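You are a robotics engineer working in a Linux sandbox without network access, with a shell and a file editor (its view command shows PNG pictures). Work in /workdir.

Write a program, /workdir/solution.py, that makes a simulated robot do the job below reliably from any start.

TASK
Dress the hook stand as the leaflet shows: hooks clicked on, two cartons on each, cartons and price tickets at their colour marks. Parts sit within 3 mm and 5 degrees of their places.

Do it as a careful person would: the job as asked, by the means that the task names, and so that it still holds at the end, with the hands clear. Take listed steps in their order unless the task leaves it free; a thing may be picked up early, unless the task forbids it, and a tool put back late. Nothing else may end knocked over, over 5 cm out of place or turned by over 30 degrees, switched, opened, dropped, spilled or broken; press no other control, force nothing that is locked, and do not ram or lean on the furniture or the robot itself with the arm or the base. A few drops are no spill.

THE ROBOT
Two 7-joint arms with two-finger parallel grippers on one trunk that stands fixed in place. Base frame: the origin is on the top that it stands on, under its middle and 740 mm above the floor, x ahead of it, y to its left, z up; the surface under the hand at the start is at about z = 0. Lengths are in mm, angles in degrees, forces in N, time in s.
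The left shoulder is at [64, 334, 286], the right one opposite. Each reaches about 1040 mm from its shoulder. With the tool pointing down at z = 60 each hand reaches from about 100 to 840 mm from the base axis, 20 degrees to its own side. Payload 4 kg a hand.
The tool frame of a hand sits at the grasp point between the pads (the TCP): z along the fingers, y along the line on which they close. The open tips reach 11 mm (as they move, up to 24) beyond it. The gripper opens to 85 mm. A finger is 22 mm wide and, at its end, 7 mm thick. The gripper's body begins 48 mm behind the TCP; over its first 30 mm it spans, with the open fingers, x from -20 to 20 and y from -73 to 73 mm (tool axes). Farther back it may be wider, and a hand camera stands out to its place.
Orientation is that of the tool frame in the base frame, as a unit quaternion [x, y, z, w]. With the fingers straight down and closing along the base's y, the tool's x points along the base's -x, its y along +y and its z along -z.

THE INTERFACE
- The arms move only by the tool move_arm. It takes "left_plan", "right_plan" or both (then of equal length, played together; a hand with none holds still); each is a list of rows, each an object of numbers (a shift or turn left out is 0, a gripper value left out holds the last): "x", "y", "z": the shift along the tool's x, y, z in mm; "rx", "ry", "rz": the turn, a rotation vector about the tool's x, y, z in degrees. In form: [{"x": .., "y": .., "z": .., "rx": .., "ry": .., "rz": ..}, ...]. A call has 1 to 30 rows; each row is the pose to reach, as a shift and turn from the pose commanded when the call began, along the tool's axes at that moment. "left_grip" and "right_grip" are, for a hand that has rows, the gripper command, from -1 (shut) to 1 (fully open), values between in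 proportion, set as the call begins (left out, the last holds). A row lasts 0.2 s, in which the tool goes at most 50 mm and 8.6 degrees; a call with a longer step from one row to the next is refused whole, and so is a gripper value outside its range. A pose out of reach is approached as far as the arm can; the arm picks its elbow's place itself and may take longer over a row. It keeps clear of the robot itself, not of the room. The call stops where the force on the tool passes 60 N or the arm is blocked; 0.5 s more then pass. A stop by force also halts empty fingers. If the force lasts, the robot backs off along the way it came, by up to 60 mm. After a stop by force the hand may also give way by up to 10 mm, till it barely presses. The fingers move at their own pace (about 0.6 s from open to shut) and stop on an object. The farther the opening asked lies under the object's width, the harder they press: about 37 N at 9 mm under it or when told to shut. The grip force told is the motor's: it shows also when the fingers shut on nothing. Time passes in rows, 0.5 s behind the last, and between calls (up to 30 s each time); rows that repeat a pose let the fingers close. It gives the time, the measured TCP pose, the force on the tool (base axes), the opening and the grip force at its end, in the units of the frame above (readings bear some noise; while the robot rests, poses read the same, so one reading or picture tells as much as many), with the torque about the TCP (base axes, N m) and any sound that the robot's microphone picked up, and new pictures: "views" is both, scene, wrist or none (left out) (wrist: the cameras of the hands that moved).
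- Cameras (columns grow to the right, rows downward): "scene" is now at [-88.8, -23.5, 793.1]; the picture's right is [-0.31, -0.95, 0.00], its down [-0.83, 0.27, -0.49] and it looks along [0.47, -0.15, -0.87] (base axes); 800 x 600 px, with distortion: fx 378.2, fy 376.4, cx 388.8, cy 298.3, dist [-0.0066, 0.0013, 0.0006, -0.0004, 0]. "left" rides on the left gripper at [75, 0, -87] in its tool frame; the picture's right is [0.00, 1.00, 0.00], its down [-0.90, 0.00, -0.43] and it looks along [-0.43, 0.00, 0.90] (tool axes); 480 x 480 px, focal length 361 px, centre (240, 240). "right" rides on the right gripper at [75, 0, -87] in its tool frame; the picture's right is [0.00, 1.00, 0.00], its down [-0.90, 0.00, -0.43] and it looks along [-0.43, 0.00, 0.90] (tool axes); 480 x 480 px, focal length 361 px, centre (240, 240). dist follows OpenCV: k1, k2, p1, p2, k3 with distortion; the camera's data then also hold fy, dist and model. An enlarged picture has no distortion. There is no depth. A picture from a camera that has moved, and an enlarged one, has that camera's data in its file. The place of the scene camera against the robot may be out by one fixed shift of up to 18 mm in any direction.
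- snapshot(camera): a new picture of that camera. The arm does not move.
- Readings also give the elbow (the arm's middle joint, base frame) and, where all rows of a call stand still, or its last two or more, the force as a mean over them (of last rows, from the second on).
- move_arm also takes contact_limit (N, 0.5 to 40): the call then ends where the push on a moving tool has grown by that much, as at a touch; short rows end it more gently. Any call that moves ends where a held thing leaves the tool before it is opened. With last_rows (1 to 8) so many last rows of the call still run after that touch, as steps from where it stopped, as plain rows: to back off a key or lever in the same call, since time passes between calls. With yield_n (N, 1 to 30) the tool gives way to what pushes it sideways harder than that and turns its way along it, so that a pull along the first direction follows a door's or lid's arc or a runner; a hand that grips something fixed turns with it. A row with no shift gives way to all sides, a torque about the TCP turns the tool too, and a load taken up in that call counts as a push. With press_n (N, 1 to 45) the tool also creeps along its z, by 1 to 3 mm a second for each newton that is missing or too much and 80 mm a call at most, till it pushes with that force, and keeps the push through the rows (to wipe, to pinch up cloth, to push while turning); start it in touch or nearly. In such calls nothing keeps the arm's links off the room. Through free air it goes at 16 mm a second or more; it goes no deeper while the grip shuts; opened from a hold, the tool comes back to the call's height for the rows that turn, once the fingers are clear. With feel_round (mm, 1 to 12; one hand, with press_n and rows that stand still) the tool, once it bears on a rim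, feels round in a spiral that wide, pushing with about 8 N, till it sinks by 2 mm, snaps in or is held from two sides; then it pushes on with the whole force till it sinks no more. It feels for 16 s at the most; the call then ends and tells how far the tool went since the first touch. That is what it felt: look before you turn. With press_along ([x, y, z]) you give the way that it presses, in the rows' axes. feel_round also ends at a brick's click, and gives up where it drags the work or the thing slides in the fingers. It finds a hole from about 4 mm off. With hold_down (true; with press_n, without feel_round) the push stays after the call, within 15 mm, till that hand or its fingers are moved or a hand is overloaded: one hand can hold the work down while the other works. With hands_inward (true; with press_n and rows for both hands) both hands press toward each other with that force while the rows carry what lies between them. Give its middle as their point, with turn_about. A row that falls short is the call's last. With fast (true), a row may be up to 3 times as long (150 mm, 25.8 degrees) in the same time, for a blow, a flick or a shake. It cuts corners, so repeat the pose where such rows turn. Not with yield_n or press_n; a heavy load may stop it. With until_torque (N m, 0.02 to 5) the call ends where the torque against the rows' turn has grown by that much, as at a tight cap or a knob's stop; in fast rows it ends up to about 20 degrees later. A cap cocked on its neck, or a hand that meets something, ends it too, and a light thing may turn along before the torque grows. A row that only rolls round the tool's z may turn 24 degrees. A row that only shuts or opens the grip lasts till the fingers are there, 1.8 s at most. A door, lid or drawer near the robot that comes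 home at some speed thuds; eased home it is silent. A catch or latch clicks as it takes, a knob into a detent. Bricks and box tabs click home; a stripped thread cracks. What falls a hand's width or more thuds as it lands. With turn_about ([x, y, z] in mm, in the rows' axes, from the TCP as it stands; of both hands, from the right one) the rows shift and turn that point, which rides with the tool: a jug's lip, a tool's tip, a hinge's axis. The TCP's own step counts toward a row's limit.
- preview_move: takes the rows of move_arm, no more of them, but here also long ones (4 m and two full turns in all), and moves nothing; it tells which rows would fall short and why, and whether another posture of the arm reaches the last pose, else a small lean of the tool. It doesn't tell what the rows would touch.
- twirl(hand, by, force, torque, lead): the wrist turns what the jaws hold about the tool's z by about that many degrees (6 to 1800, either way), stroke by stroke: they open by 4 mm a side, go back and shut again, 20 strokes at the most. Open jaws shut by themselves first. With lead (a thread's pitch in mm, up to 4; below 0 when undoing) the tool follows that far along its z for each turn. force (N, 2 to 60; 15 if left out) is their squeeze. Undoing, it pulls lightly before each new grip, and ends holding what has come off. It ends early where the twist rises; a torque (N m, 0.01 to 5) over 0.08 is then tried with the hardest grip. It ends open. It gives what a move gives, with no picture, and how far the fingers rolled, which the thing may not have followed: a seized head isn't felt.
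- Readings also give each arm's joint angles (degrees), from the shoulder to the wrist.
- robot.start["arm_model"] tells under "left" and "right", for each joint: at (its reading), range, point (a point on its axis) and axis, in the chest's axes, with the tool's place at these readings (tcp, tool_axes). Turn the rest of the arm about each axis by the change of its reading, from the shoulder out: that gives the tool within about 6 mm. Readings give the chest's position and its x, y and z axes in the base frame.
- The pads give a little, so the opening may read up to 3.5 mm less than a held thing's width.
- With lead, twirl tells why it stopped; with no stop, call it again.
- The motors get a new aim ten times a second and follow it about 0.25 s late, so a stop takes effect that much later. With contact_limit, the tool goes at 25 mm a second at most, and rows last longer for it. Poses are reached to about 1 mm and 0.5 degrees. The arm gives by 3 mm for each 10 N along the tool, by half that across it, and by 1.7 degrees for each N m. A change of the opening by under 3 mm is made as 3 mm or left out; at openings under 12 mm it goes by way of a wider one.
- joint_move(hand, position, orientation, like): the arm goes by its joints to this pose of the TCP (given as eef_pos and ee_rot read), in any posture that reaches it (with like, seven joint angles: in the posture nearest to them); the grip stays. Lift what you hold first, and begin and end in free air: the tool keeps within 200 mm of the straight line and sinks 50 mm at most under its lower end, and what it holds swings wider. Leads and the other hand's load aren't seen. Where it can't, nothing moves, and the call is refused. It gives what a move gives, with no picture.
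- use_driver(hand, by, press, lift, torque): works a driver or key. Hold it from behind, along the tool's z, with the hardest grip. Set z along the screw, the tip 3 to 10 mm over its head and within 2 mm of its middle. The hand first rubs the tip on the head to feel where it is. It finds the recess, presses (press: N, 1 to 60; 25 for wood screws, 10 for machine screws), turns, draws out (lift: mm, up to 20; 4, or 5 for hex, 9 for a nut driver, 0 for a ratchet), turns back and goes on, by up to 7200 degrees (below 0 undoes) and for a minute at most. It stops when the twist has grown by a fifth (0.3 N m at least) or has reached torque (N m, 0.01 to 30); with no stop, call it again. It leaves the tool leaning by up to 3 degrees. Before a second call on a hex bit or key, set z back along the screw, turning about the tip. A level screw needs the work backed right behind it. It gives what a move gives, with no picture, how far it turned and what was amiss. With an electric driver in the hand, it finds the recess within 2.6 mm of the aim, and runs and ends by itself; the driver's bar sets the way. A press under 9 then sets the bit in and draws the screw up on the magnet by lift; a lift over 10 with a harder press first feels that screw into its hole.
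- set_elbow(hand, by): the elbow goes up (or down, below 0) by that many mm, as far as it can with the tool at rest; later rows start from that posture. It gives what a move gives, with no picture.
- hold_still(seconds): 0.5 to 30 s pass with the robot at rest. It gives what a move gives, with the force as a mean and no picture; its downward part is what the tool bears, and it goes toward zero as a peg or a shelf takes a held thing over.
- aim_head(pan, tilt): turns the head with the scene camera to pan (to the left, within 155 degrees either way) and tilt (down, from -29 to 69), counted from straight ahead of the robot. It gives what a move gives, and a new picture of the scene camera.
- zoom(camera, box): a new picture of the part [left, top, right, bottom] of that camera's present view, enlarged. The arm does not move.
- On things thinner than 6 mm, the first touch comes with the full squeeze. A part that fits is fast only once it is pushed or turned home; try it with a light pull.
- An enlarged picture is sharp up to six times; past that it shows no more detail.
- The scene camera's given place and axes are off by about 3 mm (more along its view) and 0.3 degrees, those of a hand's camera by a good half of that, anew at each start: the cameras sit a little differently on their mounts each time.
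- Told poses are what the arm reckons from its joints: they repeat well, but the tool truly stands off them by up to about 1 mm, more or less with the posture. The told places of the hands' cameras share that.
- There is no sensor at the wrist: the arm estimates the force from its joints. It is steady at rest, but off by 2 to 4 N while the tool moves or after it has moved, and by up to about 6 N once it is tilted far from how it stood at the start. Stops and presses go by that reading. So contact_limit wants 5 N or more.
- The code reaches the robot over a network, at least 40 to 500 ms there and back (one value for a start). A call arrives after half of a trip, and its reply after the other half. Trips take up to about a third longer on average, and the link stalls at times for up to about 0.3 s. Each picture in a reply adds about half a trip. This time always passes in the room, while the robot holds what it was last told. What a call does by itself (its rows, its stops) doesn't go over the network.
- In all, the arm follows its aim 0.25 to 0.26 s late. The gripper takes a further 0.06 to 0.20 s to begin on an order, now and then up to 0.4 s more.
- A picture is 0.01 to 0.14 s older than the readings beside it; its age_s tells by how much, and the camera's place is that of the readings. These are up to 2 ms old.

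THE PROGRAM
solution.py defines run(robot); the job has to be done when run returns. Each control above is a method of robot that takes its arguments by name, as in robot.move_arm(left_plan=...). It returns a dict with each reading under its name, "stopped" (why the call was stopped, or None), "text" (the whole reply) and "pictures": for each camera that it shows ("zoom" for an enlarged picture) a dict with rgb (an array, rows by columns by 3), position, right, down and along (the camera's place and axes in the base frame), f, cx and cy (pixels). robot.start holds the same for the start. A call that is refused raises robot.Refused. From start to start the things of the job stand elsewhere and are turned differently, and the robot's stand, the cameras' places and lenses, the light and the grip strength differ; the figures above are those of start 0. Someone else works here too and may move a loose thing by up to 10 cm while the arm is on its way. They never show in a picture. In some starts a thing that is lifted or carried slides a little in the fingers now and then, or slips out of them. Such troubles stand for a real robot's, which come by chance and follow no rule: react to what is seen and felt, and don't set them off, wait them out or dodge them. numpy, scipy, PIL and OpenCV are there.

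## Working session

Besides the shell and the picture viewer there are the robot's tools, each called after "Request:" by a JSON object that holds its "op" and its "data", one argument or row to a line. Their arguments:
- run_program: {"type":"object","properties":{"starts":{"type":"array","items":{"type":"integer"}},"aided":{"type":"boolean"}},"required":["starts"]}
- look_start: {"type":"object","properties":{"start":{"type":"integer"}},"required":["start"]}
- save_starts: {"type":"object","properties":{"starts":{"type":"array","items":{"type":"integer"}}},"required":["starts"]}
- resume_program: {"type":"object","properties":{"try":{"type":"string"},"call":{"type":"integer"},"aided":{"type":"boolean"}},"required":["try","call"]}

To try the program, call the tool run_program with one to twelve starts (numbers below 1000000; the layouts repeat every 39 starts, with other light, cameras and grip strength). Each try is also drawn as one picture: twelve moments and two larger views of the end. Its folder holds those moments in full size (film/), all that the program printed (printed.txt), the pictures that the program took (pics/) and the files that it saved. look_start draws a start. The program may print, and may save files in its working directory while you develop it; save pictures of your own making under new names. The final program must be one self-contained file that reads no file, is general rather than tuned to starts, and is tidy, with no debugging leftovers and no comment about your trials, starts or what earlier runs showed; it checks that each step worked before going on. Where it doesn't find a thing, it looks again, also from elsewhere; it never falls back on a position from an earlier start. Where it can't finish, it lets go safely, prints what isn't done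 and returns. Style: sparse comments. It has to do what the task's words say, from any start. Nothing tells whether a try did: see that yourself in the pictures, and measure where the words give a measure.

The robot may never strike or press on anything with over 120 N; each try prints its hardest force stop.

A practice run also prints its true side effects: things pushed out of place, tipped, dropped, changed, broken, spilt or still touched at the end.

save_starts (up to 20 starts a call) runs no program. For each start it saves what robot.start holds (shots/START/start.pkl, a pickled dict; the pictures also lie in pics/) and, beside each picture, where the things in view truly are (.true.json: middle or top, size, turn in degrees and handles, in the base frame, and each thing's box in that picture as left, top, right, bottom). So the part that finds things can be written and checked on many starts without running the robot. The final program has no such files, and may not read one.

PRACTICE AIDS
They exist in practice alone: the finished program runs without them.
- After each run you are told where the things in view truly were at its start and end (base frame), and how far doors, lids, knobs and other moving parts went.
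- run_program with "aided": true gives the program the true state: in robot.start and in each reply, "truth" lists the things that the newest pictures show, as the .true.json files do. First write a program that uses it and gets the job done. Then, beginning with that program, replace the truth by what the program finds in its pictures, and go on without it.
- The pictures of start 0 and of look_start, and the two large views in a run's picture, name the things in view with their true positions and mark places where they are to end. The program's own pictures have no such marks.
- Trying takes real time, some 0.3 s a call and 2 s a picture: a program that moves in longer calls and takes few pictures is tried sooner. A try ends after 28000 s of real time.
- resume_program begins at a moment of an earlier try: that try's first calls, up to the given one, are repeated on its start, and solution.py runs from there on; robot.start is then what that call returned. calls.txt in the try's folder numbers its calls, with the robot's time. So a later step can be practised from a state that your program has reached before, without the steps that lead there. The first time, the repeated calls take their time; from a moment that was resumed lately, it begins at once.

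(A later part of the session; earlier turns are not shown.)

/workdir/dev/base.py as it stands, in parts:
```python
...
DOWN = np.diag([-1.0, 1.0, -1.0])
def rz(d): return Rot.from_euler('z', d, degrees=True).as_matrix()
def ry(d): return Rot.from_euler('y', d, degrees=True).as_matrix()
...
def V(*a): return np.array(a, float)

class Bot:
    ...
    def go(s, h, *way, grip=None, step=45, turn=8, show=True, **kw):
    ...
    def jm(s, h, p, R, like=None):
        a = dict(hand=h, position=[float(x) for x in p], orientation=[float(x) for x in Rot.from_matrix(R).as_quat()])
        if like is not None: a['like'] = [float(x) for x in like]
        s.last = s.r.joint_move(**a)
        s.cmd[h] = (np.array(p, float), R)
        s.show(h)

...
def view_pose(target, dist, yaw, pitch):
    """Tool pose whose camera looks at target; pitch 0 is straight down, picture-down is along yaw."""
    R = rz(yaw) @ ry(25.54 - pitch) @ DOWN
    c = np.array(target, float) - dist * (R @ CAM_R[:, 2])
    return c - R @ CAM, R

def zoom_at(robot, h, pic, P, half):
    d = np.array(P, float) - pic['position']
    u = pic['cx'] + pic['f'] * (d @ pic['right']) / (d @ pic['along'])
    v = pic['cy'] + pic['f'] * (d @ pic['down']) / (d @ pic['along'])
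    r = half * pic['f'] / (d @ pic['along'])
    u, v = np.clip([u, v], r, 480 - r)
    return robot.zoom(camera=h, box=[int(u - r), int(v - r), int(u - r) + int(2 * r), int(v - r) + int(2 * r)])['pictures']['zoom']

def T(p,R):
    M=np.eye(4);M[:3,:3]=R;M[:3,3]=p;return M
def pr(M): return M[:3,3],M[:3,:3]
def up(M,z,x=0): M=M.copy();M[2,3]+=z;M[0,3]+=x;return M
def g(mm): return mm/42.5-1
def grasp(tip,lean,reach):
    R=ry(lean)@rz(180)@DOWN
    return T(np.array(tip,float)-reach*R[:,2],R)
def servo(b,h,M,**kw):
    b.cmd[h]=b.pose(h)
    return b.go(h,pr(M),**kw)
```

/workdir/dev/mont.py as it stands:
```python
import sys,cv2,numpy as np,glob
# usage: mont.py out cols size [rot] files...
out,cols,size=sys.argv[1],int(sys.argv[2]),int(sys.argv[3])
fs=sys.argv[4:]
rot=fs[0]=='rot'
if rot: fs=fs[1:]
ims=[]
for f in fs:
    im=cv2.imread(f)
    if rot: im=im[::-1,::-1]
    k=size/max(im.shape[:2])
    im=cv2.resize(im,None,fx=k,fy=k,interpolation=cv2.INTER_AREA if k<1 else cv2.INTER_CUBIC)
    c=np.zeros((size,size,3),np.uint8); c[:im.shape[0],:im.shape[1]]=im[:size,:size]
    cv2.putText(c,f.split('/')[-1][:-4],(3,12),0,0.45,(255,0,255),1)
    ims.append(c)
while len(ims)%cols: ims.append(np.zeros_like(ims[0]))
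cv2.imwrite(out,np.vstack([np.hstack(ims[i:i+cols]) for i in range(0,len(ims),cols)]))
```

View /tmp/m.png

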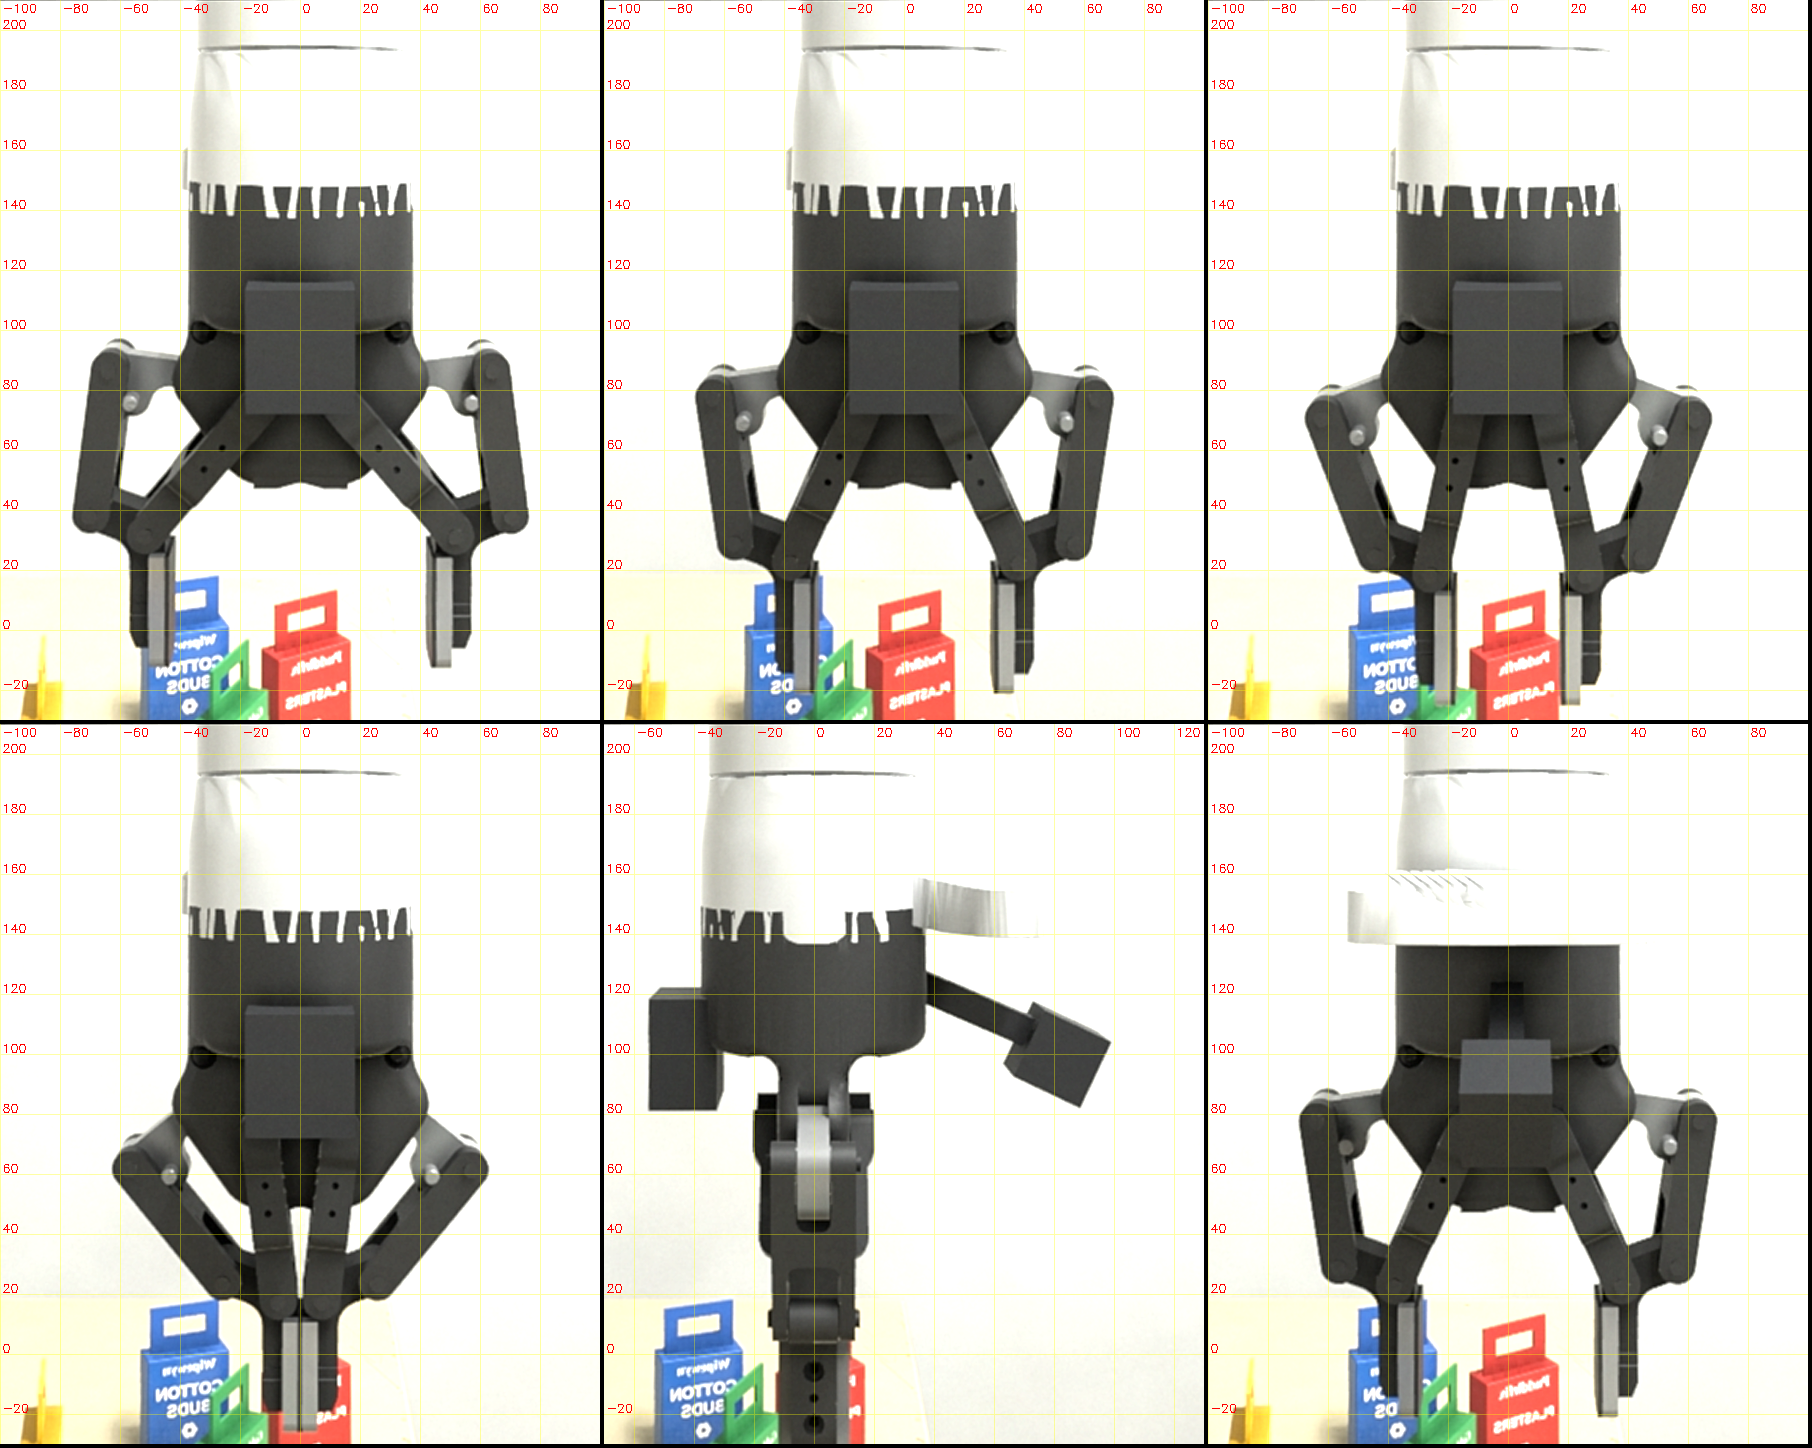

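```bash
cd /workdir; cat dev/base.py > solution.py; cat >> solution.py <<'E'
def run(robot):
    b=Bot(robot);h='right'
    p,R=view_pose(V(265,-200,175),330,-105,68)
    b.go('left',(V(400,150,400),None))
    b.jm('left',p,R)
    pic=robot.snapshot(camera='left')['pictures']['left']
    b.go(h,(V(330,-500,350),rz(90)@DOWN))
    # face grip
    X=T(V(413,-535,0.6)+rz(0)@V(-42,0,0),rz(0)@ry(5))
    G=T(V(0,0,10+24),rz(270)@DOWN)
    b.go(h,(V(400,-400,350),rz(180)@DOWN),pr(up(X@G,250)),pr(up(X@G,60)),grip=g(30))
    servo(b,h,X@G,step=15,contact_limit=10)
    b.go(h,pr(X@G),grip=-1)
    b.go(h,pr(up(X@G,200)),views='wrist')
    Y=T(V(255,-300-43,150),np.eye(3))
    b.go(h,pr(up(Y@G,60)),pr(up(Y@G,30)))
    servo(b,h,up(Y@G,28))
    zoom_at(robot,'left',pic,V(265,-343,180),45)
    for z in (24,22,20,18,16,14,12,9,6,3,0,-3,-6,-9):
        r=b.go(h,pr(up(Y@G,z)),step=3)
        print('   height',round(r['right_eef_pos'][2]-(Y@G)[2,3],1))
        if 'heard' in r['text']: break
    zoom_at(robot,'left',pic,V(265,-343,170),45)
    b.go(h,pr(up(Y@G,0)))
    b.go(h,(None,None),grip=g(30))
    b.go(h,pr(up(Y@G,100)))
    # side grip
    X=T(V(365,-65,0.6)+rz(7)@V(-42,0,0),rz(7)@ry(5))
    G=grasp((0,0,20.5),20,23.7)
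    b.go('left',(p+V(0,150,50),None))
    b.go(h,(V(380,-250,300),rz(180)@DOWN),pr(up(X@G,230)),pr(up(X@G,60)),grip=g(45))
    servo(b,h,X@G,step=15,contact_limit=10)
    b.go(h,pr(X@G),grip=-1)
    b.go(h,pr(up(X@G,200)))
    Y=T(V(255,-300+43,150),np.eye(3))
    b.go(h,pr(up(Y@G,60)),pr(up(Y@G,30)))
    servo(b,h,up(Y@G,28))
    pic=b.go('left',(p,None),views='wrist')['pictures']['left']
    zoom_at(robot,'left',pic,V(265,-257,180),45)
    for z in (24,22,20,18,16,14,12):
        r=b.go(h,pr(up(Y@G,z)),step=3)
        print('   height',round(r['right_eef_pos'][2]-(Y@G)[2,3],1))
    zoom_at(robot,'left',pic,V(265,-257,175),45)
    b.go(h,(None,None),(None,None),grip=g(42))
    b.go(h,pr(up(Y@G,45)))
    zoom_at(robot,'left',pic,V(265,-257,175),45)
    b.go(h,(None,None),grip=-1)
    P=Y@grasp((-10.3-2,0,28+3.8),20,24.2)
    servo(b,h,up(P,18))
    for z in (14,12,10,8,6,4,2,0,-2,-4,-6,-8,-10):
        r=b.go(h,pr(up(P,z)),step=2)
        print('   height',round(r['right_eef_pos'][2]-P[2,3],1))
        if 'heard' in r['text']: break
    zoom_at(robot,'left',pic,V(265,-257,175),45)
    b.go(h,pr(up(P,60)))
    zoom_at(robot,'left',pic,V(265,-257,175),45)
E
```

```text
(no output)
```

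Request:
{"op": "run_program", "data": {
  "starts": [0]
}}

```text
start 0: the program ran to its end; ended at 85 s after 63 calls; force stops 0; side effects: none; picture: runs/010_start0/film.png
truly, at the start (base frame, mm): plaster carton middle [433.0, -698.0, 49.0], turned -33.0 degrees; plaster carton middle [294.0, 147.0, 49.0], turned -141.0 degrees; plaster ticket middle [165.0, -24.0, 27.0], turned 69.0 degrees; floss carton middle [437.0, -3.0, 49.0], turned 138.0 degrees; floss carton middle [390.0, -616.0, 49.0], turned -67.0 degrees; floss ticket middle [232.0, -50.0, 27.0], turned 69.0 degrees; bud carton middle [355.0, -726.0, 49.0], turned 159.0 degrees; bud carton middle [355.0, 81.0, 49.0], turned -159.0 degrees; bud ticket middle [132.0, -11.0, 27.0], turned 69.0 degrees; hair tie carton middle [313.0, 249.0, 49.0], turned 47.0 degrees; hair tie carton middle [284.0, -619.0, 49.0], turned 81.0 degrees; hair tie ticket middle [199.0, -37.0, 27.0], turned 69.0 degrees; loop hook middle [413.0, -535.0, 11.0], turned 90.0 degrees; loop hook middle [245.0, -539.0, 11.0], turned 75.0 degrees; loop hook middle [188.0, -618.0, 11.0], turned 97.0 degrees; loop hook middle [365.0, -65.0, 11.0], turned 97.0 degrees
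truly, at the end (base frame, mm): plaster carton middle [433.0, -698.0, 49.0], turned -33.0 degrees; plaster carton middle [294.0, 147.0, 49.0], turned -141.0 degrees; plaster ticket middle [165.0, -24.0, 27.0], turned 69.0 degrees; floss carton middle [437.0, -3.0, 49.0], turned 138.0 degrees; floss carton middle [390.0, -616.0, 49.0], turned -67.0 degrees; floss ticket middle [232.0, -50.0, 27.0], turned 69.0 degrees; bud carton middle [355.0, -726.0, 49.0], turned 159.0 degrees; bud carton middle [355.0, 81.0, 49.0], turned -159.0 degrees; bud ticket middle [132.0, -11.0, 27.0], turned 69.0 degrees; hair tie carton middle [313.0, 249.0, 49.0], turned 47.0 degrees; hair tie carton middle [284.0, -619.0, 49.0], turned 81.0 degrees; hair tie ticket middle [199.0, -37.0, 27.0], turned 69.0 degrees; loop hook middle [294.0, -343.0, 165.0], turned 90.0 degrees; loop hook middle [245.0, -539.0, 11.0], turned 75.0 degrees; loop hook middle [188.0, -618.0, 11.0], turned 97.0 degrees; loop hook middle [294.0, -257.0, 165.0], turned 91.0 degrees
2.4, 1.8, 2.1] gap 30.0 J [-29  17 -51 118   6  70 -26] stop  []
   height 13.5
right t 70.9 [262.8, -257.4, 204.6] err [-0.3 -0.4 -0.2] [0.  0.1 0.1] F [-2.5, 0.4, 2.4] gap 30.0 J [-28  18 -51 118   6  69 -26] stop  []
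   height 11.8
right t 72.4 [264.1, -256.8, 204.7] err [ 1.   0.2 -0.1] [-0.2 -0.2 -0.3] F [-0.3, 0.6, 0.4] gap 42.4 J [-28  17 -51 118   6  69 -27] stop  []
right t 73.2 [263.1, -256.4, 238.0] err [-0.   0.6  0.2] [-0.2 -0.4 -0.3] F [0.3, -0.5, -1.5] gap 42.0 J [-32  13 -54 115   4  75 -24] stop  []
right t 74.5 [263.1, -256.8, 238.1] err [-0.   0.2  0.3] [-0.2 -0.3 -0.3] F [0.3, 0.1, -1.6] gap 0.0 J [-32  14 -54 115   4  76 -24] stop  []
right t 75.3 [251.3, -257.4, 222.3] err [ 0.3 -0.4 -0.2] [0.  0.3 0.2] F [0.5, 0.9, 0.7] gap 0.0 J [-32  14 -54 118   4  72 -24] stop  []
right t 76.2 [251.4, -257.6, 217.9] err [ 0.4 -0.6 -0.6] [0.  0.2 0.1] F [0.2, 0.4, 0.6] gap 0.0 J [-31  15 -53 119   4  71 -25] stop  []
   height 13.4
right t 77.0 [251.3, -257.5, 215.8] err [ 0.3 -0.5 -0.7] [0.  0.2 0.1] F [-0.1, 0.8, 0.9] gap 0.0 J [-31  15 -53 119   4  71 -25] stop  []
   height 11.3
right t 77.8 [251.2, -257.4, 213.8] err [ 0.2 -0.4 -0.7] [0.  0.2 0.1] F [0.4, 0.3, 0.6] gap 0.0 J [-31  15 -53 119   4  71 -25] stop  []
   height 9.3
right t 78.6 [251.3, -257.6, 211.5] err [ 0.3 -0.6 -1. ] [0.  0.2 0.1] F [-0.1, 0.4, 0.9] gap 0.0 J [-31  15 -53 119   5  70 -26] stop  []
   height 7.0
right t 79.4 [251.6, -257.3, 209.9] err [ 0.6 -0.3 -0.6] [0.  0.2 0.1] F [-0.4, -0.1, 1.2] gap 0.0 J [-30  16 -53 120   5  70 -26] stop  []
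   height 5.4
right t 80.1 [251.1, -257.6, 207.8] err [ 0.1 -0.6 -0.7] [0.  0.3 0.1] F [0.2, 0.2, 1.4] gap 0.0 J [-30  16 -53 120   5  69 -26] stop  []
   height 3.3
right t 80.9 [251.3, -257.2, 206.6] err [ 0.3 -0.2  0.1] [0.  0.1 0.1] F [0.0, 0.9, 3.4] gap 0.0 J [-30  16 -53 120   5  69 -26] stop  []
   height 2.1
right t 81.7 [251.3, -257.2, 206.4] err [ 0.3 -0.2  1.9] [-0.1  0.1  0.1] F [-1.2, 0.6, 10.3] gap 0.0 J [-30  16 -53 120   5  69 -26] stop  []
   height 1.9
right t 82.5 [251.3, -257.2, 206.3] err [ 0.3 -0.2  3.8] [-0.1  0.1  0.1] F [-1.5, 0.2, 13.5] gap 0.0 J [-30  16 -53 120   5  69 -26] stop  []
   height 1.8
right t 83.3 [251.5, -257.5, 205.4] err [ 0.5 -0.5  4.9] [-0.1  0.1  0.1] F [-1.3, -0.3, 17.9] gap 0.0 J [-30  16 -52 120   5  69 -26] stop  ['heard: snap']
   height 0.9
right t 84.4 [251.1, -257.2, 263.6] err [ 0.1 -0.2 -0.9] [ 0.  -0.1  0.1] F [-1.2, 0.0, -0.6] gap 0.0 J [-34   8 -53 113   0  80 -20] stop  []
```

```bash
cd /workdir; d=$(ls -d runs/*|tail -1); sed 's/ J \[[^]]*\]//; s/^right t //' $d/printed.txt | tr '\n' '|' | sed 's/|   height/ H/g' | tr '|' '\n' | cut -c1-150 | head -48; python3 dev/mont.py /tmp/m.png 4 400 rot $(ls $d/pics/*zoom.png) $(ls $d/pics/*right.png | tail -1)
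```

```text
left t 2.3 [400.1, 149.9, 400.1] err [ 0.1 -0.1  0.1] [0. 0. 0.] F [4.0, -0.8, 1.1] gap 85.2 stop  []
left t 15.0 [314.7, -15.1, 285.2] err [ 0.  -0.5  0.1] [ 0.2 -0.1  0. ] F [1.5, 0.4, 1.4] gap 85.2 stop  []
18.1 [330.0, -499.9, 350.1] err [0.  0.1 0.1] [-0.3  0.2  0. ] F [0.6, -1.5, 0.5] gap 85.2 stop  []
24.6 [373.1, -535.2, 94.6] err [-0.9 -0.2  0.1] [-0.   0.  -0.3] F [-0.3, 0.2, 0.5] gap 30.0 stop  []
27.6 [374.2, -534.7, 34.2] err [ 0.2  0.3 -0.3] [0.  0.  0.2] F [0.6, 1.4, 3.8] gap 30.0 stop  []
28.6 [374.4, -534.7, 34.6] err [0.4 0.3 0.1] [0.  0.  0.2] F [0.6, 1.1, 3.8] gap 14.4 stop  []
30.2 [373.9, -534.5, 235.0] err [-0.1  0.5  0.5] [0.  0.  0.2] F [-0.4, 1.3, -0.5] gap 14.4 stop  []
32.9 [254.8, -344.2, 213.8] err [-0.2 -1.2 -0.2] [0.  0.2 0.3] F [0.0, 1.0, 0.6] gap 14.4 stop  []
34.5 [254.7, -342.4, 212.8] err [-0.3  0.6  0.8] [-0.2  0.  -0.2] F [0.6, 0.3, 0.4] gap 14.4 stop  []
35.6 [254.6, -342.4, 208.6] err [-0.4  0.6  0.6] [ 0.   0.2 -0.2] F [0.4, 1.3, 1.7] gap 14.4 stop  [] H 24.6
36.4 [254.7, -342.3, 206.2] err [-0.3  0.7  0.2] [ 0.   0.  -0.2] F [0.1, 1.5, 1.7] gap 14.4 stop  [] H 22.2
37.1 [254.7, -342.5, 204.0] err [-0.3  0.5  0. ] [ 0.   0.  -0.2] F [1.1, 0.7, 1.4] gap 14.4 stop  [] H 20.0
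37.9 [254.6, -342.6, 202.0] err [-0.4  0.4  0. ] [ 0.   0.2 -0.2] F [1.2, 1.0, 1.5] gap 14.4 stop  [] H 18.0
38.7 [254.8, -342.6, 200.1] err [-0.2  0.4  0.1] [ 0.   0.  -0.2] F [1.2, 0.7, 1.2] gap 14.4 stop  [] H 16.1
39.5 [255.0, -342.8, 198.2] err [0.  0.2 0.2] [ 0.   0.2 -0.2] F [0.9, 0.7, 0.8] gap 14.4 stop  [] H 14.2
40.3 [255.0, -342.8, 196.4] err [0.  0.2 0.4] [ 0.   0.2 -0.2] F [0.9, 1.4, 0.7] gap 14.4 stop  [] H 12.4
41.0 [255.0, -342.8, 193.6] err [0.  0.2 0.6] [ 0.   0.  -0.2] F [0.3, 0.7, 0.6] gap 14.4 stop  [] H 9.6
41.8 [255.0, -342.2, 190.5] err [0.  0.8 0.5] [ 0.   0.2 -0.2] F [0.2, 0.0, 1.0] gap 14.4 stop  [] H 6.5
42.6 [254.8, -342.1, 187.4] err [-0.2  0.9  0.4] [ 0.   0.2 -0.2] F [-0.3, 0.1, 1.3] gap 14.4 stop  [] H 3.4
43.4 [255.2, -342.3, 186.4] err [0.2 0.7 2.4] [-0.1  0.1 -0.2] F [-2.0, 0.1, 7.1] gap 14.4 stop  [] H 2.4
44.2 [255.3, -342.3, 186.2] err [0.3 0.7 5.2] [-0.1  0.1 -0.2] F [-4.2, 0.3, 16.3] gap 14.4 stop  [] H 2.2
44.9 [255.2, -342.5, 185.1] err [0.2 0.5 7.1] [ 0.   0.2 -0.2] F [-6.7, 0.1, 22.9] gap 14.4 stop  ['heard: snap'] H 1.1
45.8 [255.1, -342.4, 185.1] err [0.1 0.6 1.1] [ 0.   0.2 -0.2] F [-2.0, 0.3, 5.3] gap 14.4 stop  []
47.4 [255.1, -342.4, 185.0] err [0.1 0.6 1. ] [ 0.   0.2 -0.2] F [-1.1, 0.4, 2.1] gap 30.4 stop  []
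48.6 [254.0, -342.8, 284.8] err [-1.   0.2  0.8] [-0.1 -0.1 -0.2] F [1.4, -0.3, -0.6] gap 30.4 stop  []
left t 50.0 [314.3, 135.6, 335.3] err [-0.4  0.2  0.2] [ 0.1 -0.3  0.3] F [1.7, -1.1, 0.2] gap 85.2 stop  []
55.0 [334.5, -68.2, 102.6] err [-0.5  0.5  0.1] [0.2 0.  0.1] F [-1.3, 1.4, -0.2] gap 45.6 stop  []
57.9 [336.0, -69.1, 42.5] err [ 1.  -0.4 -0. ] [ 0.2 -0.1  0.1] F [-0.9, 1.0, 3.1] gap 45.6 stop  []
59.4 [336.0, -68.7, 42.8] err [ 1.  -0.   0.3] [-0.2 -0.1 -0. ] F [0.3, 0.9, 0.6] gap 30.0 stop  []
61.0 [335.1, -68.1, 243.2] err [0.1 0.6 0.7] [-0.2 -0.1 -0. ] F [0.3, 1.5, -2.4] gap 30.0 stop  []
62.9 [262.3, -256.5, 223.5] err [-0.8  0.5  0.7] [ 0.  -0.1  0. ] F [-0.2, -0.6, -0.2] gap 30.0 stop  []
63.7 [263.6, -256.8, 220.5] err [ 0.5  0.2 -0.3] [ 0.  -0.1  0. ] F [-0.2, 0.4, -0.6] gap 30.0 stop  []
left t 65.1 [314.4, -14.8, 284.9] err [-0.3 -0.2 -0.2] [ 0.3  0.  -0. ] F [3.3, -0.8, 1.6] gap 85.2 stop  []
66.2 [263.6, -256.9, 216.4] err [ 0.5  0.1 -0.4] [ 0.  -0.1  0. ] F [0.0, 0.9, -0.1] gap 30.0 stop  [] H 23.6
67.0 [263.2, -256.6, 215.8] err [0.1 0.4 1. ] [0.  0.1 0. ] F [-0.8, 0.5, 2.6] gap 30.0 stop  [] H 23.0
67.8 [262.7, -257.2, 212.3] err [-0.4 -0.2 -0.5] [0.  0.3 0.1] F [-3.1, 1.6, 1.4] gap 30.0 stop  [] H 19.5
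68.6 [262.8, -257.0, 210.7] err [-0.3  0.  -0.1] [0.1 0.1 0.1] F [-2.8, 1.3, 1.7] gap 30.0 stop  [] H 17.9
69.3 [262.8, -257.5, 208.8] err [-0.3 -0.5  0. ] [0.  0.1 0.1] F [-3.4, 1.5, 2.5] gap 30.0 stop  [] H 16.0
70.1 [262.6, -256.9, 206.3] err [-0.5  0.1 -0.5] [0.  0.1 0.2] F [-2.4, 1.8, 2.1] gap 30.0 stop  [] H 13.5
70.9 [262.8, -257.4, 204.6] err [-0.3 -0.4 -0.2] [0.  0.1 0.1] F [-2.5, 0.4, 2.4] gap 30.0 stop  [] H 11.8
72.4 [264.1, -256.8, 204.7] err [ 1.   0.2 -0.1] [-0.2 -0.2 -0.3] F [-0.3, 0.6, 0.4] gap 42.4 stop  []
73.2 [263.1, -256.4, 238.0] err [-0.   0.6  0.2] [-0.2 -0.4 -0.3] F [0.3, -0.5, -1.5] gap 42.0 stop  []
74.5 [263.1, -256.8, 238.1] err [-0.   0.2  0.3] [-0.2 -0.3 -0.3] F [0.3, 0.1, -1.6] gap 0.0 stop  []
75.3 [251.3, -257.4, 222.3] err [ 0.3 -0.4 -0.2] [0.  0.3 0.2] F [0.5, 0.9, 0.7] gap 0.0 stop  []
76.2 [251.4, -257.6, 217.9] err [ 0.4 -0.6 -0.6] [0.  0.2 0.1] F [0.2, 0.4, 0.6] gap 0.0 stop  [] H 13.4
77.0 [251.3, -257.5, 215.8] err [ 0.3 -0.5 -0.7] [0.  0.2 0.1] F [-0.1, 0.8, 0.9] gap 0.0 stop  [] H 11.3
77.8 [251.2, -257.4, 213.8] err [ 0.2 -0.4 -0.7] [0.  0.2 0.1] F [0.4, 0.3, 0.6] gap 0.0 stop  [] H 9.3
78.6 [251.3, -257.6, 211.5] err [ 0.3 -0.6 -1. ] [0.  0.2 0.1] F [-0.1, 0.4, 0.9] gap 0.0 stop  [] H 7.0
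```

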